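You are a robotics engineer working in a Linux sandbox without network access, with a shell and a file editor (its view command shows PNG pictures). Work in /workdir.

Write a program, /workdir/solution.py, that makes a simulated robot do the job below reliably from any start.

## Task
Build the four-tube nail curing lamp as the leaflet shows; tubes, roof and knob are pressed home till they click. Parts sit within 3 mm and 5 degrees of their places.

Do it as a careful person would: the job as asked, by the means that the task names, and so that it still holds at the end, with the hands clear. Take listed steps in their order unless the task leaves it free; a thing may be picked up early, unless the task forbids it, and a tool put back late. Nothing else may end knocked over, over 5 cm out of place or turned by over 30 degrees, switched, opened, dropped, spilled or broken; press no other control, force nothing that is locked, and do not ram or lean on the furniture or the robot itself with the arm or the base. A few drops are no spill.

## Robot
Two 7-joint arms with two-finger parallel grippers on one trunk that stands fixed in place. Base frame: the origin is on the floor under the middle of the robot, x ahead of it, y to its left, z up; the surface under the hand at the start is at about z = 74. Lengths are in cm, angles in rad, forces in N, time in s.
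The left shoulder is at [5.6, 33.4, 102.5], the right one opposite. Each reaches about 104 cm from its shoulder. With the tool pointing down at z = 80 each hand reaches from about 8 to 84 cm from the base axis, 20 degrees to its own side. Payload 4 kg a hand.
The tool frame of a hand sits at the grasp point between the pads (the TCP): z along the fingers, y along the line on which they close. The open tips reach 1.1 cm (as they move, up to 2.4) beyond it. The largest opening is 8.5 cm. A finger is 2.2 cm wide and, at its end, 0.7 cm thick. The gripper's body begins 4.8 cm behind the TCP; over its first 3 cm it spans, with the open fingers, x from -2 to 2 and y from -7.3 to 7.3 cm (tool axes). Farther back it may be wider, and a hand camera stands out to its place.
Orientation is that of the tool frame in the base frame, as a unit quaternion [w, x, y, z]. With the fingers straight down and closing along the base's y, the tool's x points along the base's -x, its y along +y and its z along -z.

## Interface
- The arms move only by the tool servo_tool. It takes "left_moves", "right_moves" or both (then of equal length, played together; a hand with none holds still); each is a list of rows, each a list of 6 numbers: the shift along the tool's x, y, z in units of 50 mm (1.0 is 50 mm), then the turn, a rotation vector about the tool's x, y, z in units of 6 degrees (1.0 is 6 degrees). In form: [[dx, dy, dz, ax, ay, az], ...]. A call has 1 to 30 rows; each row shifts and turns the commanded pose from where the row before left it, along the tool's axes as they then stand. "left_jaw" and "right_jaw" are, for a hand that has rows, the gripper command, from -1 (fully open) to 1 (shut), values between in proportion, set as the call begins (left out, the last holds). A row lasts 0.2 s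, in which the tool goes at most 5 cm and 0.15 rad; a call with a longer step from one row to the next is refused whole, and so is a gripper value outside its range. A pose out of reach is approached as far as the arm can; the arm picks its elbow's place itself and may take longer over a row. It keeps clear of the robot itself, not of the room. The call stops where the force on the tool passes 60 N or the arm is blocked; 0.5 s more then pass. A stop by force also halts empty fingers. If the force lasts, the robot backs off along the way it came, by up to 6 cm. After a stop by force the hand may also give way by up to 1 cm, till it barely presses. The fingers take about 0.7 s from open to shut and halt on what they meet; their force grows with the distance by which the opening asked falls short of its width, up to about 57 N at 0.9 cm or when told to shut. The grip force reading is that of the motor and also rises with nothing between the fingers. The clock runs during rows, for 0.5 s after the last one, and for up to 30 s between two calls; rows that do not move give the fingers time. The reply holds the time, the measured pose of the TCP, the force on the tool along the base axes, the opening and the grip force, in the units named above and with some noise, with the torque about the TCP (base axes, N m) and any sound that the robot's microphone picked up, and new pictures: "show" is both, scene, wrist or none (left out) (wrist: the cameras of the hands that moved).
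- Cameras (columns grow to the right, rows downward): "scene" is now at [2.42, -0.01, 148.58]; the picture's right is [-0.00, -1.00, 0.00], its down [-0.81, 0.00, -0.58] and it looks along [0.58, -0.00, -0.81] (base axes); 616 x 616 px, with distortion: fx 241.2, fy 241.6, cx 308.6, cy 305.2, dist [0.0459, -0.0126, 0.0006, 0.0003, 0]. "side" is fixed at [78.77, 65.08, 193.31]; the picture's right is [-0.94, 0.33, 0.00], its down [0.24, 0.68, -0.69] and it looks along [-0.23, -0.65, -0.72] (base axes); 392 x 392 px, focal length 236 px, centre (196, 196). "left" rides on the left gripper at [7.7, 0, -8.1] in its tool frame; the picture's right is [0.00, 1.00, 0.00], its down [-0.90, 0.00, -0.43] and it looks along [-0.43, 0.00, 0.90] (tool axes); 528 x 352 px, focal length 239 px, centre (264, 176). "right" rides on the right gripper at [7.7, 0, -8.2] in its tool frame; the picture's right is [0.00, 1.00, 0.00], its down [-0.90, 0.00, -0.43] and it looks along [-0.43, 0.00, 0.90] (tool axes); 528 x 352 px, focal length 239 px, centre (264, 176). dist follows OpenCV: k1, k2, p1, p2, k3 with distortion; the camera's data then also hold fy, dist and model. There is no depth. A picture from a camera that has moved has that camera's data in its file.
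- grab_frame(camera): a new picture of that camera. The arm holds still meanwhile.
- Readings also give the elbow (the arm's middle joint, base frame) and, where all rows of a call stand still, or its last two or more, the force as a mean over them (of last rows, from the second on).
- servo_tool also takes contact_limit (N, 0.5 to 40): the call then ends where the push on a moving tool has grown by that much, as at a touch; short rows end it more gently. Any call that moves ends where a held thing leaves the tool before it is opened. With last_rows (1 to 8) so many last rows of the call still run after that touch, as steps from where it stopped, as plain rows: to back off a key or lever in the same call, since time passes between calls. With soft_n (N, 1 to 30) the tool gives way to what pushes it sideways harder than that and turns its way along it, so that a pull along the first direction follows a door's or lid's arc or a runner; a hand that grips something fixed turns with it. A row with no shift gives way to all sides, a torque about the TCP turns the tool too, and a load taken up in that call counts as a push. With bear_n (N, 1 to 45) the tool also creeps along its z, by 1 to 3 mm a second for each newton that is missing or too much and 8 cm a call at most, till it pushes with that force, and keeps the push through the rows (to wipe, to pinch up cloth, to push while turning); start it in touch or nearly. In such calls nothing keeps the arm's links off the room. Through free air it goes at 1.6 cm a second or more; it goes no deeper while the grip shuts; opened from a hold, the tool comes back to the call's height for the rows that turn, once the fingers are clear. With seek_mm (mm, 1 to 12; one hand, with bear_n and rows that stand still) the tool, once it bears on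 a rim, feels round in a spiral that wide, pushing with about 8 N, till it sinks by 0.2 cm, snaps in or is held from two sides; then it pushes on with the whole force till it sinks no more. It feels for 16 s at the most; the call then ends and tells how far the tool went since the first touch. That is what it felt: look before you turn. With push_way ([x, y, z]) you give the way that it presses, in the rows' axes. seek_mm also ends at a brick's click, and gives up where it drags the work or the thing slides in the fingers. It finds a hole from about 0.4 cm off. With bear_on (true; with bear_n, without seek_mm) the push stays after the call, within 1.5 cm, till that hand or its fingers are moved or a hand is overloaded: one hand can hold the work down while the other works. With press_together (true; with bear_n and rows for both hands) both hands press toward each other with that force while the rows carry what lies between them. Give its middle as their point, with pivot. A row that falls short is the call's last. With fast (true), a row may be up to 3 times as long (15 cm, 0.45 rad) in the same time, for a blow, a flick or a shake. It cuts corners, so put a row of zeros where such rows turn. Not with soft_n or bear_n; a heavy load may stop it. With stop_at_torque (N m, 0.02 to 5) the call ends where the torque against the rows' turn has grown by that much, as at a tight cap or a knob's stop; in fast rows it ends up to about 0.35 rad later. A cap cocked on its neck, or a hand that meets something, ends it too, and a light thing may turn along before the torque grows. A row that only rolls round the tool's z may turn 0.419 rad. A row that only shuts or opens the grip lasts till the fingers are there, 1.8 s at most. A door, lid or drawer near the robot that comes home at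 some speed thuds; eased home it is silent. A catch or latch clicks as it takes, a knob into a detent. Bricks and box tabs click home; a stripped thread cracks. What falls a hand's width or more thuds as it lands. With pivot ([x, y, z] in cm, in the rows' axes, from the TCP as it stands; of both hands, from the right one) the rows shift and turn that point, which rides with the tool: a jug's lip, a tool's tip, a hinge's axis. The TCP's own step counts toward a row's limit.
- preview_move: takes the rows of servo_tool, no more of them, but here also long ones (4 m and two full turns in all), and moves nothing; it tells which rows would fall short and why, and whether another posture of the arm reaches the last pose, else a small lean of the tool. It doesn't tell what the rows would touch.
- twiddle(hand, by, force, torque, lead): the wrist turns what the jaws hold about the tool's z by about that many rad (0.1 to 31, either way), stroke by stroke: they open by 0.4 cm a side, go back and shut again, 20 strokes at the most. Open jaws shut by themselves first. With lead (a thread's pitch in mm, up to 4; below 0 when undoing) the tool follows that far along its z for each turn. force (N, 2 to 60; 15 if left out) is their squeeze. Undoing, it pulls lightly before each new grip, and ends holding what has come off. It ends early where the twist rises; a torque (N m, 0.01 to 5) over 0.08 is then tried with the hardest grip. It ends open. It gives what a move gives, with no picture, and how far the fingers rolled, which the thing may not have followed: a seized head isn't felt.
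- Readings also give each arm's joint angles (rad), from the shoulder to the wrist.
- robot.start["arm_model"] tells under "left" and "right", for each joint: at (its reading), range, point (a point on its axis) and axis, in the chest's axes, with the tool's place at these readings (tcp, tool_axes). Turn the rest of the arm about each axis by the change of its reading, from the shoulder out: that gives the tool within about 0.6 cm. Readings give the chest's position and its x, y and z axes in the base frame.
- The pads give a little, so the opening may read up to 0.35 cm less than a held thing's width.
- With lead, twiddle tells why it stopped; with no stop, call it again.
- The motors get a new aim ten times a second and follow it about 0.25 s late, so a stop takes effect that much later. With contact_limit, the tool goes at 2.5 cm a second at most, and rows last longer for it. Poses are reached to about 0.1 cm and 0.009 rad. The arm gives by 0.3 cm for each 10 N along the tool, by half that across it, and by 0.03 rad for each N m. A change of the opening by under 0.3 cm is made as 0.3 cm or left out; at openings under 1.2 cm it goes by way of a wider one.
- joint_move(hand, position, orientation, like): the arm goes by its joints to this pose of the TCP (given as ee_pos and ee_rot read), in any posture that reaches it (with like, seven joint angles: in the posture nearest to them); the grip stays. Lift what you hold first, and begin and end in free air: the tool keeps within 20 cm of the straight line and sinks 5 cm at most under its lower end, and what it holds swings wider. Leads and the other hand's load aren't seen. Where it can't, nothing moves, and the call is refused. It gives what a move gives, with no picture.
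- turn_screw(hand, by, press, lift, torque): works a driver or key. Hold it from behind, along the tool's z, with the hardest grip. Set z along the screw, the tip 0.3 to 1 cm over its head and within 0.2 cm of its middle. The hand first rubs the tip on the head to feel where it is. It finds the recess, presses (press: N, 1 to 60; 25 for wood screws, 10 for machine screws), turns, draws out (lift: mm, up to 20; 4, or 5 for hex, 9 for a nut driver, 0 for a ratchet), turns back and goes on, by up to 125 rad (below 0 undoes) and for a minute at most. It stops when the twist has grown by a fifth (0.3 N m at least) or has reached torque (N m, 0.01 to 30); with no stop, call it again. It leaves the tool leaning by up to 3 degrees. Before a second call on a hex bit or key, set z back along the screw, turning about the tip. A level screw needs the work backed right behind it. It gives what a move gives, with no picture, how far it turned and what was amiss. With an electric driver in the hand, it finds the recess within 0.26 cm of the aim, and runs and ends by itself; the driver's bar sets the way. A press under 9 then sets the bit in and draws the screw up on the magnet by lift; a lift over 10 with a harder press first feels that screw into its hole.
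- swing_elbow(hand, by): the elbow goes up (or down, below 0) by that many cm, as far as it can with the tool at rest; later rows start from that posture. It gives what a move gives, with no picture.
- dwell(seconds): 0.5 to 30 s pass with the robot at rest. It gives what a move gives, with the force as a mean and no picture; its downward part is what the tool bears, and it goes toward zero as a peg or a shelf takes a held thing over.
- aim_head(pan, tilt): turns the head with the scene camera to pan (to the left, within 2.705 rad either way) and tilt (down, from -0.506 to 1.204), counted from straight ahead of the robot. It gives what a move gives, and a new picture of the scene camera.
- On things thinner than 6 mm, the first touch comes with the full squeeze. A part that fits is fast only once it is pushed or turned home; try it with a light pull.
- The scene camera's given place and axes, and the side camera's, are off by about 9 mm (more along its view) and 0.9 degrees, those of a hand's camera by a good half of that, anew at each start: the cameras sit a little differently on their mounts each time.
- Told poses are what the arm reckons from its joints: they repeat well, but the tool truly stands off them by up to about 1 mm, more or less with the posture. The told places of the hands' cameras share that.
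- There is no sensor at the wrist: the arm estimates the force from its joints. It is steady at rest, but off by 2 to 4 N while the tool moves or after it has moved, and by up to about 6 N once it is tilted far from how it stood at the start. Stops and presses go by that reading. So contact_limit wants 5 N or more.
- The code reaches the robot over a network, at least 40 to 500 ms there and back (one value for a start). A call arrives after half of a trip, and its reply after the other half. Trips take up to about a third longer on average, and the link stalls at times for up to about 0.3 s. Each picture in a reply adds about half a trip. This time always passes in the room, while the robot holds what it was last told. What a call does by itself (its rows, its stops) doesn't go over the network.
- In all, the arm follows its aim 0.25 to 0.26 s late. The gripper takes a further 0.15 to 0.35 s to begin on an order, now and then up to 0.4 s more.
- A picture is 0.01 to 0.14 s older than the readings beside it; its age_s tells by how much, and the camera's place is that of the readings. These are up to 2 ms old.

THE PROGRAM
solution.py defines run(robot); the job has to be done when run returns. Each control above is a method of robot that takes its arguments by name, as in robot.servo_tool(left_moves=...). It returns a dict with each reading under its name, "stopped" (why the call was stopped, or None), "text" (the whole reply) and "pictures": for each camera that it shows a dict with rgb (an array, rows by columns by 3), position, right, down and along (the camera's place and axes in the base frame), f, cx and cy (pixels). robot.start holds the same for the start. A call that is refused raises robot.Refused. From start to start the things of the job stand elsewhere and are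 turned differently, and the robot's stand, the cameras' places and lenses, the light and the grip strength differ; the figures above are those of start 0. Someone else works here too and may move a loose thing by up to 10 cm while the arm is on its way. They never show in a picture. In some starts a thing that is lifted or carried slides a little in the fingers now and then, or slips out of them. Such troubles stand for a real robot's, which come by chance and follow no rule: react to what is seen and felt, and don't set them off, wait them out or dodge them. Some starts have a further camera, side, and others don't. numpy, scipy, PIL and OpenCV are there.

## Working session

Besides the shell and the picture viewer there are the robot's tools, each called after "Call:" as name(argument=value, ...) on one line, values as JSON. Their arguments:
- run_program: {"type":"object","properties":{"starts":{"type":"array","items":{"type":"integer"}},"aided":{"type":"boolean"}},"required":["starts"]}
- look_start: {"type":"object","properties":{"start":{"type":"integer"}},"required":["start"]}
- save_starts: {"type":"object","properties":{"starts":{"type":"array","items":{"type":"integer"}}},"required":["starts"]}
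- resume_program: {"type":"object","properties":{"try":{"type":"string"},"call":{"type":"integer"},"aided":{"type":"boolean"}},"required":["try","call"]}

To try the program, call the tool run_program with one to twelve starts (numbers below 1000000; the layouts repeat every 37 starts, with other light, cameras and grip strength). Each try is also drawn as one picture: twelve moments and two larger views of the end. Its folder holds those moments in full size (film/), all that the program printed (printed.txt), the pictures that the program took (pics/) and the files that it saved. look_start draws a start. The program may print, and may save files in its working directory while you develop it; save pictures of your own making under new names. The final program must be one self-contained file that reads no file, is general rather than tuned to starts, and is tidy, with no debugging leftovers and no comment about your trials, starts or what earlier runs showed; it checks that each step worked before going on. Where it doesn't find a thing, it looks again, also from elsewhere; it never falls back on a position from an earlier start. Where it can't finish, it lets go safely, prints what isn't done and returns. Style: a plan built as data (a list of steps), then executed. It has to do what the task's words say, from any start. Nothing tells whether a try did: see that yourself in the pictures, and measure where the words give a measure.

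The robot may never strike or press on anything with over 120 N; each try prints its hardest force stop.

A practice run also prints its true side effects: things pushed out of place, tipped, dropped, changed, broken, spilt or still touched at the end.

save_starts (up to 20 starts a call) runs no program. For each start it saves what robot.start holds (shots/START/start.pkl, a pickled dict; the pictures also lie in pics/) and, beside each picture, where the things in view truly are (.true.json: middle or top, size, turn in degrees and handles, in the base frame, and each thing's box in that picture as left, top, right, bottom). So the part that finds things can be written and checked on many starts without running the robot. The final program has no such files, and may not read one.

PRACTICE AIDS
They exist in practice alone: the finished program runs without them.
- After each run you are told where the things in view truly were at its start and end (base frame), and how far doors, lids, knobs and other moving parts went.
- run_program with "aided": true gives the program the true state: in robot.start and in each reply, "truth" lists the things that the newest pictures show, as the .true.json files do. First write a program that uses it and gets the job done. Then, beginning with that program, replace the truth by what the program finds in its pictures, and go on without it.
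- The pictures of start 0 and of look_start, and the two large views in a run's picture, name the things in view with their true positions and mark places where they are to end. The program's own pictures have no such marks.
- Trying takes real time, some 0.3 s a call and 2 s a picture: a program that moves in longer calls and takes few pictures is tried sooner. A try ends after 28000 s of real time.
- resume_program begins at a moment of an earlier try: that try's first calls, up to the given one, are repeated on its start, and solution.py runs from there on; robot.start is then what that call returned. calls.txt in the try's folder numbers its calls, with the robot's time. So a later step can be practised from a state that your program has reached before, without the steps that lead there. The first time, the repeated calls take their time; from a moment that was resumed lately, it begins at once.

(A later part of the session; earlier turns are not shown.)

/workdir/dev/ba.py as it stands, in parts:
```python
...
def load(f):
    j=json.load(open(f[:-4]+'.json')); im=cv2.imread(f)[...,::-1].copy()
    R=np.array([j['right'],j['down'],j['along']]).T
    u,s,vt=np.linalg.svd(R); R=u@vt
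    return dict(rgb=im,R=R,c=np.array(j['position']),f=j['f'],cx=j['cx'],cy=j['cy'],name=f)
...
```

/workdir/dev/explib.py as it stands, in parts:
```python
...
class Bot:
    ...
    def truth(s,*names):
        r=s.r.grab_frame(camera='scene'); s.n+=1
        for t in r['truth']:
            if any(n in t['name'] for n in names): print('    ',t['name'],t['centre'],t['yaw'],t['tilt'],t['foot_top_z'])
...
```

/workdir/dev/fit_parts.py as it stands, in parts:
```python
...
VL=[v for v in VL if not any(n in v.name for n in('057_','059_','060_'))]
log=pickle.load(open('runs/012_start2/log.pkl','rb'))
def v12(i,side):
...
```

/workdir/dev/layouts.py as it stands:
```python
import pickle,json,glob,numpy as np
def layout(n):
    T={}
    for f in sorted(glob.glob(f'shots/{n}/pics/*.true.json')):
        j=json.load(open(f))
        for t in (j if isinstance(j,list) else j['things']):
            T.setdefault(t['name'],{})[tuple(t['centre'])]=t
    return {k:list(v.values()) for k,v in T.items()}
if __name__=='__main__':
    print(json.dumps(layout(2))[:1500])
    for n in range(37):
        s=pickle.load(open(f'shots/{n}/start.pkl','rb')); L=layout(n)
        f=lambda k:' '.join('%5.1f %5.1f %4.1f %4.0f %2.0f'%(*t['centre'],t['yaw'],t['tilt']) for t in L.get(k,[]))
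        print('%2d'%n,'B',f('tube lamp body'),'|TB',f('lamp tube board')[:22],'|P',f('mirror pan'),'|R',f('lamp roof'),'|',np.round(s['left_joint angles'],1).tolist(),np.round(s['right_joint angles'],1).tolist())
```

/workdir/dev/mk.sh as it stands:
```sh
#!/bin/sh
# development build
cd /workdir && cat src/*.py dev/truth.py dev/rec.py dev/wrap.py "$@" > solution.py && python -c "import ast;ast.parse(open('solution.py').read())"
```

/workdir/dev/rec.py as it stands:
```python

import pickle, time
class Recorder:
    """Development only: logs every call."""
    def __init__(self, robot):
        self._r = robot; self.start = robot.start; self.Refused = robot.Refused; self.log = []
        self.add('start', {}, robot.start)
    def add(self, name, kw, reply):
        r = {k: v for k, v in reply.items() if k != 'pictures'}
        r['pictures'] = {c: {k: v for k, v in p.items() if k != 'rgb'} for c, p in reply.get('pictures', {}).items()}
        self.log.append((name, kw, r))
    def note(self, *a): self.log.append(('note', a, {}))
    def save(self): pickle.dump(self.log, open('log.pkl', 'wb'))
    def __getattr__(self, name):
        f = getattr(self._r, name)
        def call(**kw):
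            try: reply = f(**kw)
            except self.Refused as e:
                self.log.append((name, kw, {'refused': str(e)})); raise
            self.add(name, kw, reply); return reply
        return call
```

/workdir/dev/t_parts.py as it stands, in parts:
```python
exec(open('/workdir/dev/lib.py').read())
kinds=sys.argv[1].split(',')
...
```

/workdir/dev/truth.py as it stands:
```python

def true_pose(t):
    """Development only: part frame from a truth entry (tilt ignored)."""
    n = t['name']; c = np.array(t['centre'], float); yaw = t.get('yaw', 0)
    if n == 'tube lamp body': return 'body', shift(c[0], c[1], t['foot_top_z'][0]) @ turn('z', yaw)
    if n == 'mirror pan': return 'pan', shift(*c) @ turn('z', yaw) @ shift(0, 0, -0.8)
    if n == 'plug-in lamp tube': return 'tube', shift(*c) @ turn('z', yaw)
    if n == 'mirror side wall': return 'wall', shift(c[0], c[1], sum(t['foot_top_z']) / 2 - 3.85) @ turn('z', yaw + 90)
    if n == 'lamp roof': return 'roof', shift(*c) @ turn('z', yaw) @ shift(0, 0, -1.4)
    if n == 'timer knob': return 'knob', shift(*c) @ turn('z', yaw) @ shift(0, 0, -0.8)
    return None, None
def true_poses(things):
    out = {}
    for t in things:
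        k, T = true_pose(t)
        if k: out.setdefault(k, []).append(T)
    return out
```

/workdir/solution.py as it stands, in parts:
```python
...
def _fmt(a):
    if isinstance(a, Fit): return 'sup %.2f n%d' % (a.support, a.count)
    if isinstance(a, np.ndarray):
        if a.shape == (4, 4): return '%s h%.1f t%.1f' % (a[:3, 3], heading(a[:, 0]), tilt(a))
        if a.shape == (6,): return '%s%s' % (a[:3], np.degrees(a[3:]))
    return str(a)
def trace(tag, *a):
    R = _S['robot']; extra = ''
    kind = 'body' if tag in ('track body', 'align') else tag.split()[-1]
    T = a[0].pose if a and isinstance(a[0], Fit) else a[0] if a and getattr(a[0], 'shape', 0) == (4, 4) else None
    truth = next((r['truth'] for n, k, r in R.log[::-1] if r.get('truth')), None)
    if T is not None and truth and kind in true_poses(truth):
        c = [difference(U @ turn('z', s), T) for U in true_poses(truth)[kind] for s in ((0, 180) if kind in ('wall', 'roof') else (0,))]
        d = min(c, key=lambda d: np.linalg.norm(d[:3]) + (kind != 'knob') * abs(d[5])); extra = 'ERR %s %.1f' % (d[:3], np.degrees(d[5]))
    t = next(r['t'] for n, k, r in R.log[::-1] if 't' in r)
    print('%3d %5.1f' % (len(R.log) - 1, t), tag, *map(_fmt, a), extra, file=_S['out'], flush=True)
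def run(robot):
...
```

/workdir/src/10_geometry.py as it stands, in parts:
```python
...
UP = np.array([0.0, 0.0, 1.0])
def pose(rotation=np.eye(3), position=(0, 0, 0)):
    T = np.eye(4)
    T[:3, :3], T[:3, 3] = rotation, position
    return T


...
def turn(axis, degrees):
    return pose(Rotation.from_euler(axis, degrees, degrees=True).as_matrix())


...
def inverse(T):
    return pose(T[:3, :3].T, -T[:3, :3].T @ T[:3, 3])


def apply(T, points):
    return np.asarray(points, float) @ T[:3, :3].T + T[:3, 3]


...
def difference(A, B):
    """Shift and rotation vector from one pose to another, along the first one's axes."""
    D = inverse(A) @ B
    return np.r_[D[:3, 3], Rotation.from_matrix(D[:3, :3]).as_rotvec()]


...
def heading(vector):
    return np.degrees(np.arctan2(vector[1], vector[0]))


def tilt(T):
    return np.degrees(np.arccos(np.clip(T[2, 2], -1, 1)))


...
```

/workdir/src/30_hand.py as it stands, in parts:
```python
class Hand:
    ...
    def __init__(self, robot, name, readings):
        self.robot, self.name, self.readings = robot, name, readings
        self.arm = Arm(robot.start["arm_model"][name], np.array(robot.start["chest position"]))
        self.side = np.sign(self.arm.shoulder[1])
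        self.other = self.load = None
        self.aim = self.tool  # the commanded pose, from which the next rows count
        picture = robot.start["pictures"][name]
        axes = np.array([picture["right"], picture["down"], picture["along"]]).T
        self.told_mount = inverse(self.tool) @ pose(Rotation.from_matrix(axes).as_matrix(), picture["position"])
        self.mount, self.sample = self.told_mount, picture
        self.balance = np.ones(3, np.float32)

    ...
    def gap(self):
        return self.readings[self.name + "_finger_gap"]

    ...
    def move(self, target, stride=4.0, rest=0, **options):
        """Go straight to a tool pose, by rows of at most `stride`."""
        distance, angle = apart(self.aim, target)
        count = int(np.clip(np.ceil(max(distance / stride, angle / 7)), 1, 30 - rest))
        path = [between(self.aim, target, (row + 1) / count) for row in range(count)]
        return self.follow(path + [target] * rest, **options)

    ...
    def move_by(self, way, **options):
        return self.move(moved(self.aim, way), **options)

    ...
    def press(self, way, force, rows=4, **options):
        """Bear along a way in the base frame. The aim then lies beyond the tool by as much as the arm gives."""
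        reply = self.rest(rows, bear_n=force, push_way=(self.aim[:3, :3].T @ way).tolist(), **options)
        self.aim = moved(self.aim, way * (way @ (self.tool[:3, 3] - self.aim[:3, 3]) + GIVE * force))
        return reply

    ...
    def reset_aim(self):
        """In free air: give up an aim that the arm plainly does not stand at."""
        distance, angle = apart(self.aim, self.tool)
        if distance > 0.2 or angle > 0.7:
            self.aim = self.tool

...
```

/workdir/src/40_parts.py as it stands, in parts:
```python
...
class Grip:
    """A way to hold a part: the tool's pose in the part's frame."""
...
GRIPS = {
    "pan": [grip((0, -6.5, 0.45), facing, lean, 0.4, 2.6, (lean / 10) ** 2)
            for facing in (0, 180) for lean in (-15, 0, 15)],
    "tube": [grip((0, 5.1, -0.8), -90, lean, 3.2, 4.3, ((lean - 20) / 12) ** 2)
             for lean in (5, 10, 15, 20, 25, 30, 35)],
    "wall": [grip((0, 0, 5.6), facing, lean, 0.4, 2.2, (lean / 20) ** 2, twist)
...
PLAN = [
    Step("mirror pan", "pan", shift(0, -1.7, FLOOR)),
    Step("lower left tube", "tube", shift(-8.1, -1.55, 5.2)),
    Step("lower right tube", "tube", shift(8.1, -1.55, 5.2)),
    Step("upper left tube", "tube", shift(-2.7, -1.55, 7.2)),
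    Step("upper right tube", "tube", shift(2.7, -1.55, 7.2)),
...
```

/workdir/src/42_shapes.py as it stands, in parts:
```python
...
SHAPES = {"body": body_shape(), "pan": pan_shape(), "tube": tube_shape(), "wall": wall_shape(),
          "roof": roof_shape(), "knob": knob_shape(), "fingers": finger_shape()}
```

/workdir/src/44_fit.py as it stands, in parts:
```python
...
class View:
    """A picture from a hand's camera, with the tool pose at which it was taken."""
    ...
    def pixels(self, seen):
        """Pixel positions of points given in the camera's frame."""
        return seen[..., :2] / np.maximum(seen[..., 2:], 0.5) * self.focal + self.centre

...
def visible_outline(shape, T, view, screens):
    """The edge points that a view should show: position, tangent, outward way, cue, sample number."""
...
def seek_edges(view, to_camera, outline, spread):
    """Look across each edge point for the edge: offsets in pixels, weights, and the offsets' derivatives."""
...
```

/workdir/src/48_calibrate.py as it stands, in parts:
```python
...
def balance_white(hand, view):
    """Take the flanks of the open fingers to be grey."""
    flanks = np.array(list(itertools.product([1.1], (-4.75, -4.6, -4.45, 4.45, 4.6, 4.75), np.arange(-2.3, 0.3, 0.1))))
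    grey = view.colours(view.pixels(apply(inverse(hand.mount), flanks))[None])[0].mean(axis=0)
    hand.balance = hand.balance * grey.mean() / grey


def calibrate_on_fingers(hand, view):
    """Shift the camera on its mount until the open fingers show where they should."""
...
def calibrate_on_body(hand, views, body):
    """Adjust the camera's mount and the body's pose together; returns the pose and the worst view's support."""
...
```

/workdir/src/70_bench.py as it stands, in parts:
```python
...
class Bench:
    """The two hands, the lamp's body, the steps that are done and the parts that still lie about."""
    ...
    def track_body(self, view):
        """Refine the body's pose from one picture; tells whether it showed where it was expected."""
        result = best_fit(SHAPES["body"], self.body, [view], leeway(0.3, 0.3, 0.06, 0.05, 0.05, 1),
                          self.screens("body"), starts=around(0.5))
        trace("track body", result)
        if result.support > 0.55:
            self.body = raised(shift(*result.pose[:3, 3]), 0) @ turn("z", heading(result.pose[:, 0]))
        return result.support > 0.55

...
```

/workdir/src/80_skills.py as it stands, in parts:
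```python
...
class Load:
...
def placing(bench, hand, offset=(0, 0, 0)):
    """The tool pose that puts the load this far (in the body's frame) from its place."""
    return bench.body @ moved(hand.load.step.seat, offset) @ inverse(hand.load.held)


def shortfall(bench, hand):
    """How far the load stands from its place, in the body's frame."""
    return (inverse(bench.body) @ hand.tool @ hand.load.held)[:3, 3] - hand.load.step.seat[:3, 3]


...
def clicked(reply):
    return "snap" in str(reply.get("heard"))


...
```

```bash
cd /workdir && cat > dev/lib.py <<'EOF'
import sys,glob,pickle,json,time,os; sys.path.insert(0,'/workdir/dev')
exec(''.join(open(f).read() for f in sorted(glob.glob('/workdir/src/*.py'))+['/workdir/dev/truth.py']))
from layouts import layout
np.set_printoptions(precision=2,suppress=True,linewidth=170,sign=' ',floatmode='fixed')
def trace(*a): pass
def told_camera(p): return pose(Rotation.from_matrix(np.array([p['right'],p['down'],p['along']]).T).as_matrix(),p['position'])
class FakeHand:
    def __init__(s,name): s.name=name; s.balance=np.ones(3,np.float32); s.load=None
def draw(view,items,S=2,screens=(),spread=1.2,label=''):
    im=cv2.resize(view.raw[...,::-1].copy(),None,fx=S,fy=S,interpolation=cv2.INTER_CUBIC)
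    for k,T,*sc in items:
        sh=SHAPES[k] if isinstance(k,str) else k
        o=visible_outline(sh,T,view,list(sc[0] if sc else screens)+(view.screens if sh is not SHAPES['fingers'] else []))
        if not len(o[0]): continue
        off,w,_,_=seek_edges(view,inverse(view.camera)@T,o,spread)
        for p,d in zip(view.pixels(apply(inverse(view.camera)@T,o[0])),off):
            cv2.circle(im,tuple((((p+.5)*S-.5)*16).astype(int)),int(9*S),(0,200,0) if abs(d)<.6 else (0,200,255) if abs(d)<1.3 else (0,0,255),-1,cv2.LINE_AA,4)
    cv2.putText(im,'/'.join(getattr(view,'name','').replace('/pics','').split('/')[-2:])+' '+label,(3,14),0,.5,(255,0,0),1)
    return im
def sheet(ims,cols=2,out='/workdir/pics/m.png'):
    ims=list(ims)+[np.zeros_like(ims[0])]*(-len(ims)%cols)
    cv2.imwrite(out,np.concatenate([np.concatenate(ims[i:i+cols],1) for i in range(0,len(ims),cols)],0))
def load_run(d,cal=True):
    """hands, views (in order) and true poses of a recorded run"""
    log=pickle.load(open(d+'/log.pkl','rb')); st=log[0][2]; H={s:FakeHand(s) for s in('left','right')}; V=[]
    H['left'].other,H['right'].other=H['right'],H['left']
    tool=lambda r,s:pose(Rotation.from_quat(np.roll(r[s+'_ee_rot'],-1)).as_matrix(),r[s+'_ee_pos'])
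    files={s:[f for f in sorted(glob.glob(f'{d}/pics/*_{s}.png')) if '/000_' not in f] for s in H}
    for s in H: H[s].told_mount=H[s].mount=inverse(tool(st,s))@told_camera(st['pictures'][s])
    for i,(n,kw,r) in enumerate(log[1:],1):
        if n=='note' and kw[0]=='cal':
            for s in H: H[s].mount,H[s].balance=kw[1][s]
            cal=False
        for s,p in r.get('pictures',{}).items():
            if s not in files: continue
            for q in H: H[q].tool,H[q].gap=tool(r,q),r[q+'_finger_gap']
            f=files[s].pop(0); v=View(H[s],dict(p,rgb=cv2.imread(f)[...,::-1].copy()),tool(r,s),r[s+'_finger_gap']); v.name=f; v.call=i; v.things=r.get('truth',[]); v.truth=true_poses(v.things); V.append(v)
    n=int(d.split('start')[-1].strip('/').split('_')[0]); W=true_poses([t for v in layout(n%37).values() for t in v])
    if cal and len(V)>=8:
        for h in H.values():
            own=[v for v in V[:8] if v.hand is h]; calibrate_on_fingers(h,own[0]); balance_white(h,own[0]); calibrate_on_body(h,own[2:],W['body'][0])
    return H,V,W
def err(kind,T,W):
    best=None
    for U in W[kind]:
        for a in ({'wall':(0,180),'roof':(0,180)}.get(kind,(0,))):
            d=difference(U@turn('z',a),T); d[3:]=np.degrees(d[3:])
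            if kind=='knob': d[5]=0
            c=np.linalg.norm(d[:3])+abs(d[5])*.1
            if best is None or c<best[0]: best=(c,d)
    return best[1]
def near(W,kind,p): return min(W[kind],key=lambda T:np.linalg.norm(T[:3,3]-p))
EOF
cat > dev/v1.py <<'EOF'
exec(open('/workdir/dev/lib.py').read())
ims=[]
for d,calls in (('019_start2',(97,104)),('019_start4',(64,71))):
    H,V,W=load_run('runs/'+d)
    for v in V:
        if v.call in calls:
            B=v.truth['body'][0]; T=near(v.truth,'tube',v.tool[:3,3]); print([t for t in v.things if 'tube' in t['name'] and np.allclose(t['centre'],T[:3,3])])
            ims.append(draw(v,[('body',B,[(T,SHAPES['tube'].boxes),(B@PLAN[0].seat,SHAPES['pan'].boxes)]),('tube',T)],1.7))
sheet(ims)
EOF
python dev/v1.py
```

```text
[{'name': 'plug-in lamp tube', 'centre': [46.2, -6.1, 86.8], 'size': [3.2, 2.0, 15.5], 'yaw': -90.0, 'tilt': 93, 'foot_top_z': [85.4, 88.3]}]
[{'name': 'plug-in lamp tube', 'centre': [46.3, -6.1, 79.1], 'size': [3.2, 2.0, 15.5], 'yaw': -90.0, 'tilt': 90, 'foot_top_z': [78.1, 80.2]}]
[{'name': 'plug-in lamp tube', 'centre': [51.2, -4.9, 87.2], 'size': [3.2, 2.0, 15.5], 'yaw': -90.0, 'tilt': 90, 'foot_top_z': [86.2, 88.2]}]
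[{'name': 'plug-in lamp tube', 'centre': [51.1, -4.8, 79.2], 'size': [3.2, 2.0, 15.5], 'yaw': -90.0, 'tilt': 90, 'foot_top_z': [78.1, 80.2]}]
```

View /workdir/pics/m.png

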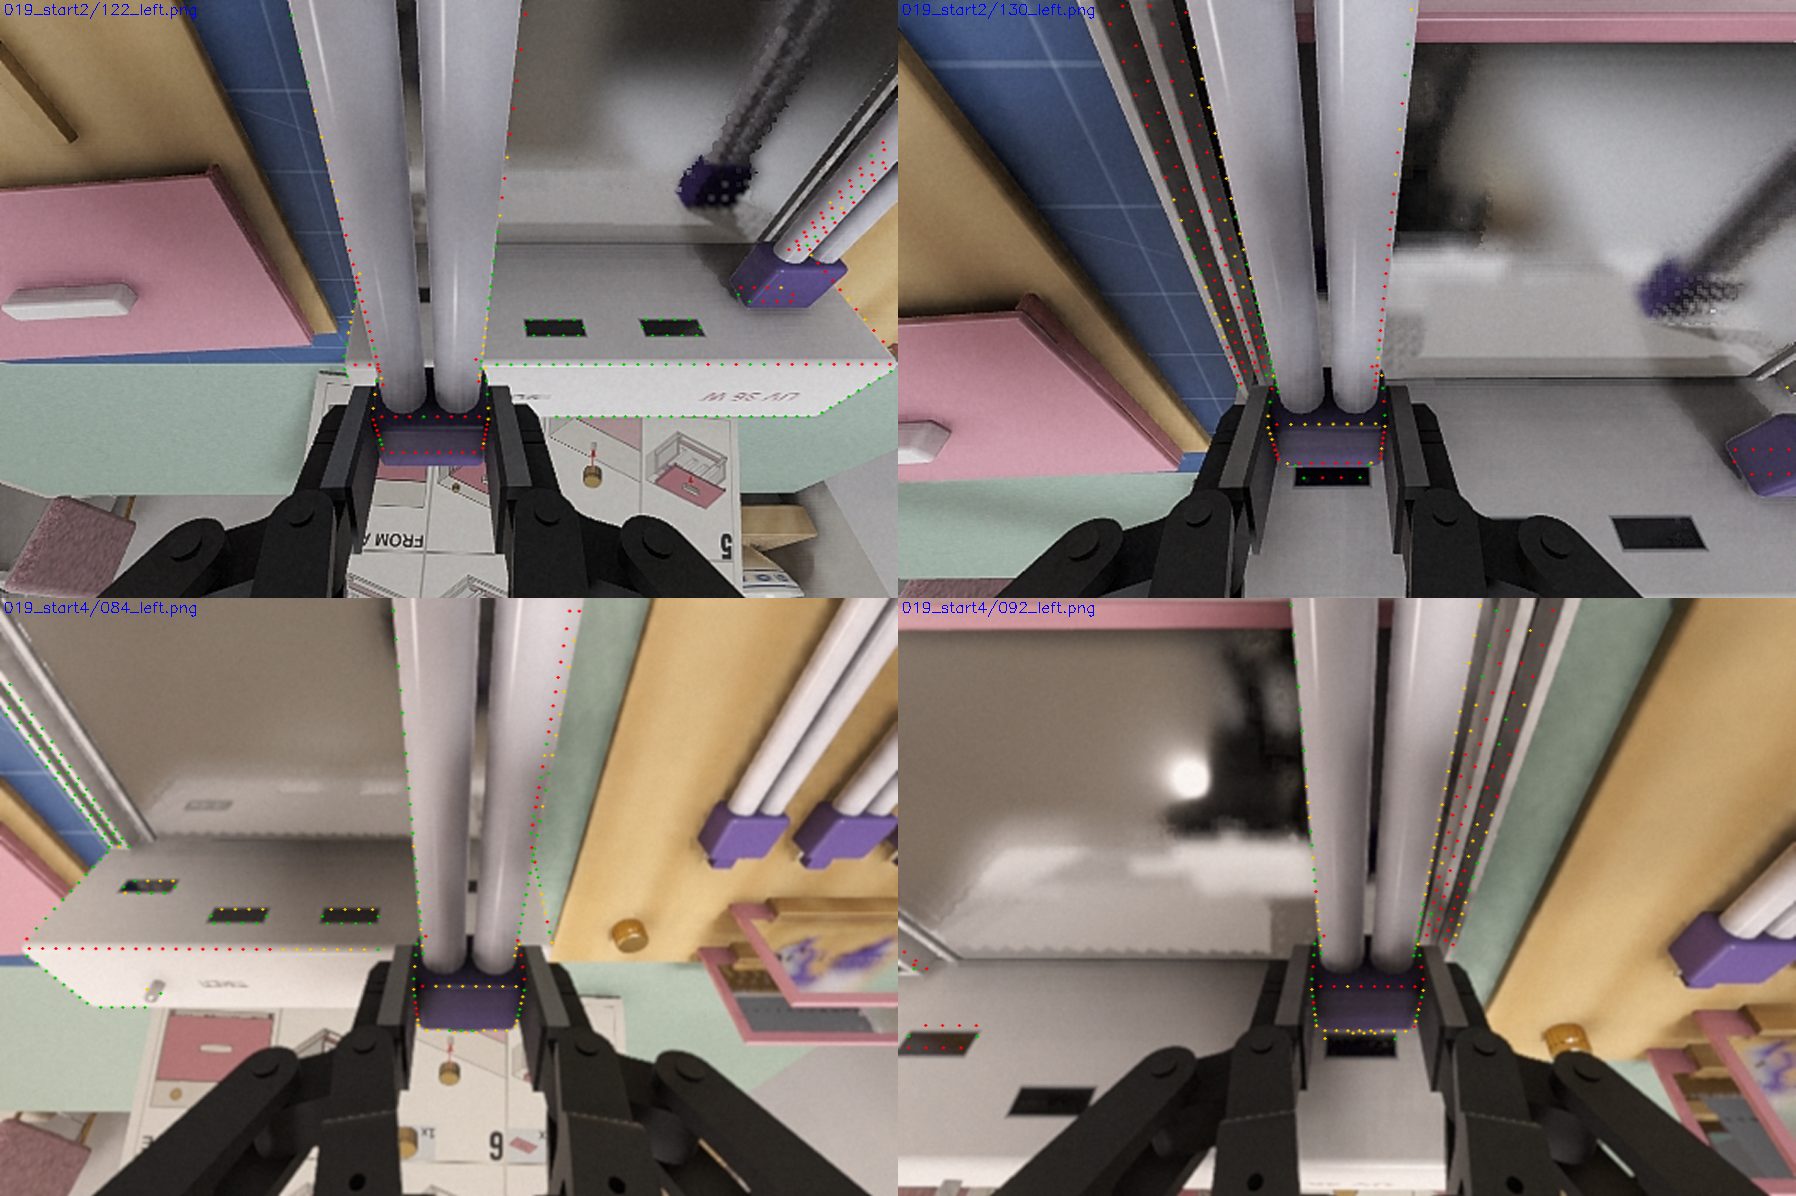

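```bash
cd /workdir && cat > dev/calls.py <<'EOF'
exec(open('/workdir/dev/lib.py').read())
d,a,b=sys.argv[1],int(sys.argv[2]),int(sys.argv[3])
log=[e for e in pickle.load(open('runs/'+d+'/log.pkl','rb')) if e[0]!='note']
tool=lambda r,s:pose(Rotation.from_quat(np.roll(r[s+'_ee_rot'],-1)).as_matrix(),r[s+'_ee_pos'])
B=[true_poses(r['truth'])['body'][0] for n,k,r in log[:a+1] if 'body' in true_poses(r.get('truth',[]))][-1]
ref={}
for i in range(a,min(b+1,len(log))):
    n,k,r=log[i]
    if 'refused' in r: print(i,r); continue
    for s in ('left','right'):
        if s+'_moves' in k or k.get('hand')==s or len(sys.argv)>4:
            T=inverse(B)@tool(r,s); ref.setdefault(s,T); w=np.degrees(Rotation.from_matrix(T[:3,:3]@ref[s][:3,:3].T).as_rotvec())
            print(i,'%.1f'%r['t'],s[0],len(k.get(s+'_moves',[])),T[:3,3],w,'F',np.round(np.array(r[s+'_ft_force'])@B[:3,:3]).astype(int),'M',np.array(r[s+'_wrist_torque'])@B[:3,:3],'g',r[s+'_finger_gap'],{x:y for x,y in k.items() if x in('bear_n','contact_limit','soft_n','seek_mm')} or '',(r['stopped'] or '')[:60],r.get('heard') or '')
EOF
python dev/calls.py 019_start4 70 87; python dev/calls.py 019_start2 104 118; python dev/calls.py 018_start2 82 87
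```

```text
70 146.8 l 5 [-8.21  0.13  6.90] [ 0.00  0.00  0.00] F [-1 -1  2] M [-0.14 -0.13 -0.13] g 3.2   
71 147.6 l 1 [-8.19  0.13  6.91] [ 0.00  0.00  0.00] F [ 0 -1  2] M [-0.14 -0.11 -0.12] g 3.2   
72 149.2 l 3 [-8.18  0.60  6.78] [ 0.70  0.24 -0.07] F [-1 -2  2] M [ 0.12 -0.15 -0.18] g 3.2   
73 150.9 l 5 [-8.14  1.50  6.80] [ 0.58  0.11  0.02] F [-1 -3  1] M [ 0.28 -0.33 -0.13] g 3.2   
74 152.4 l 7 [-8.09  1.58  6.85] [ 0.58  0.13 -0.09] F [-1 -4  0] M [ 0.16 -0.40 -0.25] g 3.2 {'contact_limit': 6} stopped in row 4 (left hand): the force on the tool changed  
75 153.4 l 2 [-8.13  0.95  6.77] [ 0.70  0.11  0.02] F [-1 -1  0] M [ 0.09 -0.11 -0.15] g 3.2   
76 155.2 l 2 [-8.09  0.83  6.60] [ 0.70  0.13 -0.09] F [-1 -1  0] M [ 0.14 -0.22 -0.20] g 3.2   
77 156.8 l 5 [-8.06  1.55  6.59] [ 0.47  0.11  0.02] F [-1 -4  2] M [-0.00 -0.29 -0.04] g 3.2   
78 158.0 l 3 [-8.11  0.82  6.61] [ 0.58  0.11  0.02] F [-1  0  1] M [-0.04 -0.22 -0.20] g 3.2   
79 159.0 l 2 [-8.07  0.87  7.09] [ 0.58  0.11  0.02] F [-1 -1  1] M [ 0.03 -0.12 -0.16] g 3.2   
80 160.6 l 5 [-8.09  1.76  7.08] [ 0.58  0.11  0.02] F [ 0 -2  2] M [ 0.03 -0.06 -0.13] g 3.2   
81 162.2 l 5 [-8.11  2.32  7.13] [ 0.58  0.11  0.02] F [-2 -5  4] M [ 0.19 -0.26 -0.10] g 3.2 {'contact_limit': 6}  
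82 164.2 l 7 [-8.10  2.52  7.26] [-0.23 -0.21 -0.15] F [ -8 -18  10] M [-0.01 -0.58 -0.01] g 3.2 {'bear_n': 18}  
83 166.2 l 7 [-8.09  2.64  7.34] [-0.92  0.00  0.00] F [-10 -26  13] M [-0.40 -0.61 -0.10] g 3.2 {'bear_n': 26}  
84 168.3 l 7 [-8.32  3.90  7.01] [-0.45  0.74 -0.22] F [ -7 -18   7] M [-0.18  0.04 -0.11] g 3.2 {'bear_n': 35}  
85 170.3 l 7 [-8.66  5.61  6.88] [-1.15  1.08 -2.14] F [-16 -28   9] M [-0.40 -0.11 -1.20] g 3.43 {'bear_n': 45}  snap
86 171.5 l 3 [-8.66  5.60  6.87] [-0.57  1.19 -2.12] F [-8 -5  4] M [-0.64  0.20 -1.34] g 3.43   
87 173.0 l 2 [-8.34  5.53  6.75] [-0.11  0.57 -0.60] F [-4 -5  0] M [-0.34  0.06 -0.36] g 4.33   
104 227.5 l 1 [ 8.05  0.25  7.13] [ 0.00  0.00  0.00] F [ 2  0  2] M [-0.22  0.30  0.15] g 3.2   
105 229.2 l 4 [ 8.25  1.24  7.11] [ 0.11 -0.02  1.28] F [ 2 -1  2] M [-0.01  0.22  0.31] g 3.2   
106 230.9 l 5 [ 8.29  1.62  7.29] [ 0.00  0.00  1.17] F [ -1 -10   7] M [-0.07  0.35  0.35] g 3.2   
107 232.3 l 3 [ 8.32  1.07  7.15] [ 0.11 -0.02  1.28] F [ 0  2  2] M [-0.24  0.44  0.17] g 3.2   
108 233.3 l 2 [ 8.32  1.12  6.89] [ 0.11 -0.02  1.28] F [ 0  0  1] M [ 0.04  0.12  0.27] g 3.2   
109 234.9 l 5 [ 8.35  1.54  6.95] [-0.13 -0.11  1.15] F [ 0 -7  3] M [-0.17  0.12  0.13] g 3.2   
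110 236.4 l 3 [ 8.25  1.01  6.94] [ 0.11 -0.02  1.28] F [ 1  2  2] M [-0.40  0.27  0.20] g 3.2   
111 237.8 l 3 [ 8.32  0.96  7.48] [ 0.11 -0.02  1.28] F [ 1 -1  1] M [-0.02  0.24  0.10] g 3.2   
112 240.2 l 5 [ 8.26  1.83  7.44] [ 0.00  0.00  1.17] F [ 2 -3  0] M [ 0.13  0.11  0.33] g 3.2   
113 242.0 l 9 [ 8.17  2.39  7.40] [-0.25 -0.06  1.51] F [ 0 -4  1] M [ 0.10  0.26  0.23] g 3.2 {'contact_limit': 6} stopped in row 6 (left hand): the force on the tool changed  
114 243.0 l 2 [ 8.32  1.63  7.50] [ 0.00 -0.02  1.28] F [ 1 -1  1] M [-0.24  0.43  0.08] g 3.2   
115 244.8 l 2 [ 8.05  1.56  7.23] [ 0.23 -0.13  1.26] F [ 2  0  5] M [-0.01  0.34  0.15] g 3.2   
116 246.4 l 5 [ 8.08  2.35  7.26] [ 0.00 -0.22  1.12] F [ 2 -2  6] M [ 0.14  0.12  0.11] g 3.2   
117 248.2 l 5 [ 8.07  2.40  7.27] [-0.36 -0.09  1.03] F [ 3 -3  4] M [ 0.03  0.42  0.19] g 3.2 {'contact_limit': 6} stopped in row 5 (left hand): the force on the tool changed  
118 249.4 l 3 [ 7.97  1.69  7.19] [ 0.23 -0.04  1.39] F [ 1  0  4] M [ 0.09  0.34  0.31] g 3.2   
82 196.0 l 1 [-8.09  0.52  6.90] [ 0.00  0.00  0.00] F [ 1  0  2] M [-0.08  0.31  0.26] g 3.2   
83 197.7 l 3 [-8.08  1.14  6.90] [ 0.58 -0.23 -0.04] F [ 1  0  1] M [-0.16  0.15  0.20] g 3.2   
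84 199.3 l 5 [-8.15  2.05  6.99] [ 0.58 -0.23 -0.04] F [ 1 -4  5] M [ 0.26  0.29  0.28] g 3.2   
85 201.2 l 7 [-8.11  2.39  7.00] [ 0.47 -0.13  0.09] F [-1 -5  3] M [ 0.33  0.06  0.19] g 3.2 {'contact_limit': 6} stopped in row 6 (left hand): the force on the tool changed  
86 203.2 l 7 [-8.11  2.60  7.10] [-0.47  0.00 -0.00] F [ -3 -18  10] M [-0.02  0.13  0.26] g 3.2 {'bear_n': 18}  snap
87 204.5 l 2 [-8.10  3.24  6.89] [ 0.36 -0.15  0.21] F [ 0 -4  2] M [-0.04  0.09  0.07] g 4.28   
```

```bash
cd /workdir && cat > dev/wrap.py <<'EOF'

import traceback
_job = run; _S = {}
def _fmt(a):
    if isinstance(a, Fit): return 'sup %.2f n%d' % (a.support, a.count)
    if isinstance(a, np.ndarray):
        if a.shape == (4, 4): return '%s h%.1f t%.1f' % (a[:3, 3], heading(a[:, 0]), tilt(a))
        if a.shape == (6,): return '%s%s' % (a[:3], np.degrees(a[3:]))
    if isinstance(a, str) and a.startswith('stopped'): return 'STOP ' + a.split(': ')[1][:25]
    return '' if a is None else str(a)
def _calls(): return sum(n != 'note' and 'refused' not in r for n, k, r in _S['robot'].log) - 1 + _S.get('base', 0)
def _snapshot():
    b = _S.get('bench')
    if b is None: return
    def load(l): return l and dict(vars(l), step=PLAN.index(next(s for s in PLAN if s.name == l.step.name)) if 0 else [s.name for s in PLAN].index(l.step.name), grip=dict(vars(l.grip)))
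    state = {k: v for k, v in vars(b).items() if k not in ('hands', 'done')}
    _S.setdefault('snaps', {})[_calls()] = pickle.loads(pickle.dumps((state, len(b.done), [(h.aim, h.mount, h.told_mount, h.balance, load(h.load)) for h in b.hands])))
_init = Bench.__init__
def _bench_init(self, robot): _init(self, robot); _S['bench'] = self
Bench.__init__ = _bench_init
def restore(robot, folder, call):
    """Development only: the bench as it was at a call of an earlier try."""
    st = pickle.load(open('/workdir/runs/%s/log.pkl' % folder, 'rb'))[0][2]
    for s in ('left', 'right'): st['pictures'][s]['rgb'] = np.zeros((352, 528, 3), np.uint8)
    now = dict(robot.start); robot.start = st; b = Bench(robot); b.hands[0].readings.update(now); _S['base'] = call
    for h in b.hands: h.aim = h.tool
    try: snaps = pickle.load(open('/workdir/runs/%s/snaps.pkl' % folder, 'rb'))
    except OSError: return b
    at = max(k for k in snaps if k <= call); state, done, hands = snaps[at]; vars(b).update(state); b.done = PLAN[:done]
    for h, (aim, h.mount, h.told_mount, h.balance, l) in zip(b.hands, hands):
        if at == call: h.aim = aim
        if l: h.load = Load(**dict(l, step=PLAN[l['step']], grip=Grip(**l['grip'])))
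    return b
def trace(tag, *a):
    R = _S['robot']; extra = ''; _snapshot()
    kind = 'body' if tag in ('track body', 'align') else tag.split()[-1]
    T = a[0].pose if a and isinstance(a[0], Fit) else a[0] if a and getattr(a[0], 'shape', 0) == (4, 4) else None
    things = next((r['truth'] for n, k, r in R.log[::-1] if r.get('truth')), None)
    if T is not None and things:
        c = [(difference(true_pose(t)[1] @ turn('z', s), T), t) for t in things if true_pose(t)[0] == kind for s in ((0, 180) if kind in ('wall', 'roof') else (0,))]
        if c:
            d, t = min(c, key=lambda d: np.linalg.norm(d[0][:3]) + (kind != 'knob') * abs(d[0][5])); extra = 'ERR %s %.1f' % (d[:3], np.degrees(d[5]))
            if kind != 'body': extra += ' tilt %.1f/%s' % (tilt(T), t['tilt'] % 90 if t['tilt'] % 90 < 45 else t['tilt'] % 90 - 90)
    t = next(r['t'] for n, k, r in R.log[::-1] if 't' in r)
    print('%3d %5.1f' % (_calls(), t), tag, *map(_fmt, a), extra, file=_S['out'], flush=True)
def run(robot):
    np.set_printoptions(precision=2, suppress=True, linewidth=200, sign=' ', floatmode='fixed')
    robot = _S['robot'] = Recorder(robot); _S['out'] = open('out.txt', 'w')
    try: globals().get('experiment', _job)(robot)
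    except BaseException:
        traceback.print_exc(file=_S['out']); print('EXC', traceback.format_exc()[-150:])
    finally:
        if 'bench' in _S: robot.note('cal', {h.name: (h.mount, h.balance) for h in _S['bench'].hands})
        _S['out'].close(); robot.save(); pickle.dump(_S.get('snaps', {}), open('snaps.pkl', 'wb'))
EOF
cat > dev/e1.py <<'EOF'

def experiment(robot):
    b = restore(robot, '019_start4', 71); R, L = b.hands
    def truth():
        r = robot.grab_frame(camera='left'); P = true_poses(r['truth'])
        T = min(P['tube'], key=lambda T: np.linalg.norm(T[:3, 3] - L.tool[:3, 3]))
        t = [t for t in r['truth'] if np.allclose(t['centre'], T[:3, 3]) and 'plug' in t['name']][0]
        return P['body'][0], T, t
    b.body, T, _ = truth(); B0 = b.body; Y = b.body[:3, 1]; X = b.body[:3, 0]
    L.load = Load(PLAN[1], GRIPS['tube'][3], inverse(L.tool) @ T, T)
    def say(tag, r=None, look=False):
        more = ()
        if look:
            B, T, t = truth(); more = ('true', (inverse(B) @ T)[:3, 3] - PLAN[1].seat[:3, 3], t['foot_top_z'], 'body', difference(B0, B)[[0, 1, 5]] * (1, 1, 57))
        trace(tag, shortfall(b, L), np.round(L.force @ B0[:3, :3]).astype(int), r and r['stopped'], r and r.get('heard'), *more)
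    R.press(-UP, 45, rows=5); trace('hold', R.force @ B0[:3, :3])
    R.move_by(-0.25 * Y, rest=1); trace('preload', R.force @ B0[:3, :3])
    for mode in ({}, {'soft_n': 4}):
        for dx, dz in ((0, 0), (0, .15), (0, -.15), (0, .3), (0, -.3), (.2, 0), (-.35, 0), (0, .45), (0, -.45)):
            L.move(placing(b, L, (dx, -1.8, dz)), rest=1); L.reset_aim(); L.move(placing(b, L, (dx, -1.8, dz)))
            r = L.move(placing(b, L, (dx, .1, dz)), stride=.2, contact_limit=6); say('%s %.2f %.2f touch' % (list(mode), dx, dz), r)
            r = L.press(Y, 11, rows=6, **mode); say('      press', r, True)
            L.move_by(-2.2 * Y, stride=.5)
    L.reset_aim(); L.move(placing(b, L, (0, -1.8, 0)))
    r = L.move(placing(b, L, (0, .1, 0)), stride=.2, contact_limit=6); say('final', r, True)
    for f in range(14, 46, 3):
        r = L.press(Y, f, rows=6); say('press %d' % f, r, True); trace('     holder', R.force @ B0[:3, :3])
        if clicked(r): break
EOF
dev/mk.sh dev/e1.py
```

```text
(no output)
```

Call:
resume_program(try="019_start4", call=71, aided=true)

```text
start 4: the program ran to its end; ended at 324 s after 136 calls; force stops 0; side effects: ul tube0 is still touched; picture: runs/020_start4/film.png
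truly, at the start (base frame, cm): tube lamp body middle [55.0, -13.0, 79.1], turned -90.0 degrees; mirror pan middle [43.8, -41.6, 76.1], turned -172.0 degrees; mirror side wall middle [66.0, 21.0, 78.6], turned -90.0 degrees; mirror side wall middle [71.0, 21.0, 78.6], turned -90.0 degrees; plug-in lamp tube middle [53.7, 27.0, 75.8], turned -90.0 degrees; plug-in lamp tube middle [53.7, 21.5, 75.8], turned -90.0 degrees; plug-in lamp tube middle [53.7, 16.0, 75.8], turned -90.0 degrees; plug-in lamp tube middle [53.7, 10.5, 75.8], turned -90.0 degrees; lamp roof middle [63.9, -42.9, 76.2], turned -85.0 degrees; timer knob middle [68.5, 7.5, 75.6], turned -90.0 degrees; lamp tube board middle [58.5, 16.5, 75.2], turned -90.0 degrees; lamp cover board middle [56.7, -43.5, 74.7], turned -85.0 degrees
truly, at the end (base frame, cm): tube lamp body middle [72.6, -11.1, 79.1], turned -126.0 degrees; mirror pan middle [70.5, -9.8, 75.9], turned -126.0 degrees; mirror side wall middle [66.3, 23.2, 78.6], turned -89.0 degrees; mirror side wall middle [71.3, 23.3, 78.6], turned -89.0 degrees; plug-in lamp tube middle [75.1, -4.8, 78.8], turned -90.0 degrees; plug-in lamp tube middle [54.0, 23.6, 75.8], turned -89.0 degrees; plug-in lamp tube middle [54.1, 18.1, 75.8], turned -89.0 degrees; plug-in lamp tube middle [54.2, 12.6, 75.8], turned -89.0 degrees; lamp roof middle [63.9, -42.9, 76.2], turned -85.0 degrees; timer knob middle [69.0, 9.8, 75.6], turned -89.0 degrees; tube lamp leaflet middle [96.5, -13.7, 87.3], turned -105.0 degrees; lamp tube board middle [58.9, 18.7, 75.2], turned -89.0 degrees; lamp cover board middle [56.7, -43.5, 74.7], turned -85.0 degrees
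```

```bash
cd /workdir && cat $(ls -d runs/* | tail -1)/out.txt
```

```text
 73 149.5 hold [ 1.60 -0.30 44.80] 
 74 150.5 preload [ 1.20 -1.30 45.50] 
 77 154.5 [] 0.00 0.00 touch [ 0.04 -1.27 -0.20] [-1 -4  2] STOP the force on the tool cha  
 79 156.4       press [ 0.06 -0.69 -0.11] [-1 -7  2]   true [ 0.64 -1.24 -0.30] [77.9, 80.0] body [-0.40  0.20 -2.98] 
 83 163.7 [] 0.00 0.15 touch [ 0.06 -0.23  0.09] [-2 -2  2] STOP the force on the tool cha  
 85 165.5       press [ 0.17  0.12  0.14] [-2 -8  4]   true [ 0.84 -0.76  0.00] [78.2, 80.2] body [-0.50  0.40 -3.98] 
 89 171.8 [] 0.00 -0.15 touch [ 0.08 -0.34 -0.19] [ 0 -2  0] STOP the force on the tool cha  
 91 173.6       press [ 0.18  0.11 -0.11] [ 0 -8  2]   true [ 1.11 -1.17 -0.30] [77.9, 79.9] body [-0.70  0.70 -4.97] 
 95 179.9 [] 0.00 0.30 touch [-0.03  0.07  0.30] [ 0 -1  0]   
 97 181.8       press [ 0.01  1.09  0.21] [ 0 -8  0]   true [ 1.12 -0.72  0.10] [78.2, 80.3] body [-0.90  1.00 -6.96] 
101 188.0 [] 0.00 -0.30 touch [ 0.01  0.11 -0.34] [ 0 -1  1]   
103 189.8       press [-0.01  0.95 -0.30] [ 0 -8  2]   true [ 1.32 -1.22 -0.50] [77.7, 79.8] body [-1.00  1.20 -7.96] 
107 196.2 [] 0.20 0.00 touch [ 0.23  0.14 -0.05] [ 0  0 -1]   
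109 198.0       press [ 0.26  1.36  0.14] [ -3 -11   6]   true [ 1.56 -0.78  0.00] [78.1, 80.2] body [-1.00  1.30 -7.96] 
113 205.0 [] -0.35 0.00 touch [-0.29 -0.01 -0.07] [ 0 -1  1]   
115 206.8       press [-0.29  1.95  0.07] [-1 -4  3]   true [ 0.90 -0.37 -0.10] [78.0, 80.2] body [-1.00  1.30 -7.96] 
119 213.8 [] 0.00 0.45 touch [ 0.05  0.06  0.28] [-1  0  0]   
121 215.7       press [ 0.08  1.33  0.42] [-1 -8  2]   true [ 1.55 -1.21  0.30] [78.4, 80.5] body [-1.10  1.50 -8.95] 
125 221.9 [] 0.00 -0.45 touch [ 0.04  0.21 -0.57] [ 1 -1  2]   
127 223.9       press [ 0.11  1.80 -0.57] [ 0 -7  1]   true [ 1.81 -1.20 -0.80] [77.4, 79.5] body [ -1.30   1.80 -10.94] 
131 230.3 ['soft_n'] 0.00 0.00 touch [ 0.02  0.16 -0.22] [ 1 -1  0]   
133 232.1       press [ 0.07  2.08 -0.22] [ 1 -5  2]   true [ 1.91 -1.18 -0.40] [77.8, 79.9] body [ -1.40   2.00 -10.94] 
137 238.4 ['soft_n'] 0.00 0.15 touch [ 0.01  0.12 -0.06] [-1 -1  0]   
139 240.2       press [ 0.01  1.85 -0.07] [-1 -2  1]   true [ 1.85 -1.40 -0.20] [77.9, 80.1] body [ -1.40   2.00 -10.94] 
143 246.4 ['soft_n'] 0.00 -0.15 touch [-0.03  0.07 -0.23] [-1  0  0]   
145 248.3       press [-0.01  2.08 -0.18] [-1 -4  1]   true [ 1.79 -1.10 -0.30] [77.8, 79.9] body [ -1.40   2.00 -10.94] 
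149 254.5 ['soft_n'] 0.00 0.30 touch [ 0.04  0.14  0.25] [ 2 -3  0]   
151 256.3       press [ 0.09  1.49  0.25] [ 1 -1  1]   true [ 2.00 -1.67  0.10] [78.2, 80.3] body [ -1.40   2.00 -10.94] 
155 263.3 ['soft_n'] 0.00 -0.30 touch [ 0.10  0.11 -0.35] [ 0 -2  1]   
157 265.1       press [ 0.04  1.61 -0.32] [ 0 -2  1]   true [ 1.98 -1.57 -0.50] [77.7, 79.8] body [ -1.40   2.00 -10.94] 
161 271.3 ['soft_n'] 0.20 0.00 touch [ 0.19  0.17  0.02] [-1  0  1]   
163 273.1       press [ 0.21  2.13 -0.03] [-1 -3  1]   true [ 1.99 -1.06 -0.20] [77.9, 80.1] body [ -1.40   2.00 -10.94] 
167 279.3 ['soft_n'] -0.35 0.00 touch [-0.28  0.17 -0.15] [ 1 -1  2]   
169 281.1       press [-0.26  1.75 -0.13] [ 0 -2  2]   true [ 1.57 -1.55 -0.30] [77.8, 80.0] body [ -1.40   2.00 -10.94] 
173 287.6 ['soft_n'] 0.00 0.45 touch [ 0.02  0.13  0.36] [-1 -1  0]   
175 289.4       press [ 0.04  2.03  0.33] [ 1 -2  2]   true [ 1.83 -1.30  0.10] [78.3, 80.4] body [ -1.40   2.00 -10.94] 
179 295.7 ['soft_n'] 0.00 -0.45 touch [ 0.06  0.14 -0.49] [ 0 -2  1]   
181 297.5       press [ 0.04  1.95 -0.53] [ 1 -1  2]   true [ 1.93 -1.28 -0.70] [77.5, 79.6] body [ -1.40   2.00 -10.94] 
185 302.9 final [ 0.04  0.02 -0.11] [-2 -2 -1]   true [ 2.29 -3.15 -0.30] [77.9, 80.0] body [ -1.40   2.00 -10.94] 
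187 304.9 press 14 [ 0.02  2.07 -0.17] [ 0 -2  0]   true [ 1.81 -1.20 -0.30] [77.8, 80.0] body [ -1.40   2.00 -10.94] 
187 304.9      holder [-1.60 -0.90  1.90] 
189 307.0 press 17 [ 0.27  2.94  0.11] [ -3 -14   5]   true [ 2.05 -0.76 -0.10] [78.1, 80.2] body [ -1.40   2.40 -11.94] 
189 307.0      holder [-2.50 -1.00  1.50] 
191 309.0 press 20 [ 0.31  4.47  0.09] [ 1 -9  4]   true [ 1.98 -0.71 -0.10] [78.0, 80.2] body [ -1.30   3.60 -14.92] 
191 309.0      holder [-3.70 -1.40  1.00] 
193 311.1 press 23 [ 0.22  6.82  0.07] [ 1 -9  3]   true [ 1.60 -0.14 -0.10] [77.9, 80.2] body [ -1.20   4.90 -17.91] 
193 311.1      holder [-1.90 -0.80  0.10] 
195 313.0 press 26 [ 0.48  8.34 -0.00] [ -2 -20   4]   true [ 1.78 -0.13 -0.20] [77.8, 80.2] body [ -1.10   6.10 -20.89] 
195 313.0      holder [-0.60  8.10  0.40] 
197 315.0 press 29 [ 0.49  9.34 -0.02] [  0 -18   4]   true [ 1.81 -0.24 -0.20] [77.7, 80.2] body [ -1.10   7.10 -21.89] 
197 315.0      holder [ 2.20  3.60  3.60] 
199 317.0 press 32 [ 0.33 11.70 -0.05] [ -1 -12   3]   true [ 1.90 -0.21 -0.30] [77.6, 80.2] body [ -1.40   9.40 -22.88] 
199 317.0      holder [ 3.90  2.60  0.80] 
201 319.0 press 35 [  0.16  14.91   0.06] [ -1 -10   4]   true [ 2.12 -0.23 -0.20] [77.8, 80.2] body [ -1.70  12.60 -22.88] 
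201 319.0      holder [ 1.00  0.40 -1.30] 
203 321.0 press 38 [ 0.92 18.57 -0.40] [ -1 -25  -4]   true [ 2.15 -0.39 -0.60] [76.8, 80.3] body [ -1.90  16.20 -30.84] 
203 321.0      holder [  6.30  18.90   1.60] 
205 322.9 press 41 [-0.14 21.16 -0.18] [-1  2  1]   true [ 1.65 -0.29 -0.40] [77.6, 80.0] body [ -1.90  17.30 -35.81] 
205 322.9      holder [-1.00 -2.60 -0.50] 
207 323.9 press 44 [-0.06 21.31 -0.13] [-1 -1  2]   true [ 1.53 -0.13 -0.40] [77.6, 80.1] body [ -1.90  17.30 -35.81] 
207 323.9      holder [-3.40 -1.50 -1.00] 
```

```bash
cd /workdir && python dev/calls.py 020_start4 1 9 all;  python dev/calls.py 019_start4 66 70 all | grep ' r '; python dev/calls.py 019_start4 80 86 all | grep ' r '
```

```text
66 139.6 r 0 [  0.27   8.88  16.58] [ 0.00  0.00  0.00] F [-1  1  0] M [-0.17 -0.26  0.05] g 0.0   
67 140.8 r 3 [  0.31   8.81  12.63] [-0.11  0.11 -0.01] F [-2  0  0] M [-0.18 -0.40  0.05] g 0.0   
68 142.6 r 6 [  0.34   8.86  11.79] [-0.11  0.11 -0.01] F [-2 -1 -1] M [-0.10 -0.50  0.05] g 0.0 {'contact_limit': 6} stopped in row 6 (right hand): the force on the tool changed 
69 144.4 r 6 [  0.34   9.34  11.74] [ 1.51  0.34 -0.02] F [ 3 -2 34] M [-0.01 -0.53  0.02] g 0.0 {'bear_n': 35}  
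70 146.8 r 0 [  0.34   9.33  11.74] [ 1.62  0.32 -0.15] F [ 3 -2 34] M [-0.00 -0.54 -0.01] g 0.0   
80 160.6 r 0 [  0.32   9.09  11.84] [ 0.00  0.00  0.00] F [ 1 -2 34] M [-0.00 -0.66 -0.03] g 0.0   
81 162.2 r 0 [  0.32   9.10  11.84] [ 0.00  0.00  0.00] F [ 1 -2 34] M [ 0.02 -0.62 -0.03] g 0.0 {'contact_limit': 6}  
82 164.2 r 0 [  0.32   9.36  11.78] [ 0.68  0.23 -0.07] F [-1  2 34] M [ 0.22 -0.70 -0.06] g 0.0 {'bear_n': 18}  
83 166.2 r 0 [  0.33   9.48  11.77] [ 0.91  0.21 -0.20] F [  0   3  34] M [ 0.40 -0.64 -0.10] g 0.0 {'bear_n': 26}  
84 168.3 r 0 [  0.40   9.42  11.85] [ 0.77  0.18 -0.53] F [  1   3  39] M [ 0.03 -0.71 -0.19] g 0.0 {'bear_n': 35}  
85 170.3 r 0 [  0.53   9.96  11.81] [ 1.79  0.16 -0.71] F [  0  12  34] M [ 0.44 -0.94 -0.23] g 0.0 {'bear_n': 45}  snap
86 171.5 r 0 [  0.53   9.96  11.81] [ 1.69  0.17 -0.59] F [  0  11  35] M [ 0.42 -0.92 -0.17] g 0.0   Traceback (most recent call last):
  File "/workdir/dev/calls.py", line 12, in <module>
    T=inverse(B)@tool(r,s); ref.setdefault(s,T); w=np.degrees(Rotation.from_matrix(T[:3,:3]@ref[s][:3,:3].T).as_rotvec())
                 ~~~~^^^^^
  File "/workdir/dev/calls.py", line 4, in <lambda>
    tool=lambda r,s:pose(Rotation.from_quat(np.roll(r[s+'_ee_rot'],-1)).as_matrix(),r[s+'_ee_pos'])
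                                                    ~^^^^^^^^^^^^^
KeyError: 'left_ee_rot'
```

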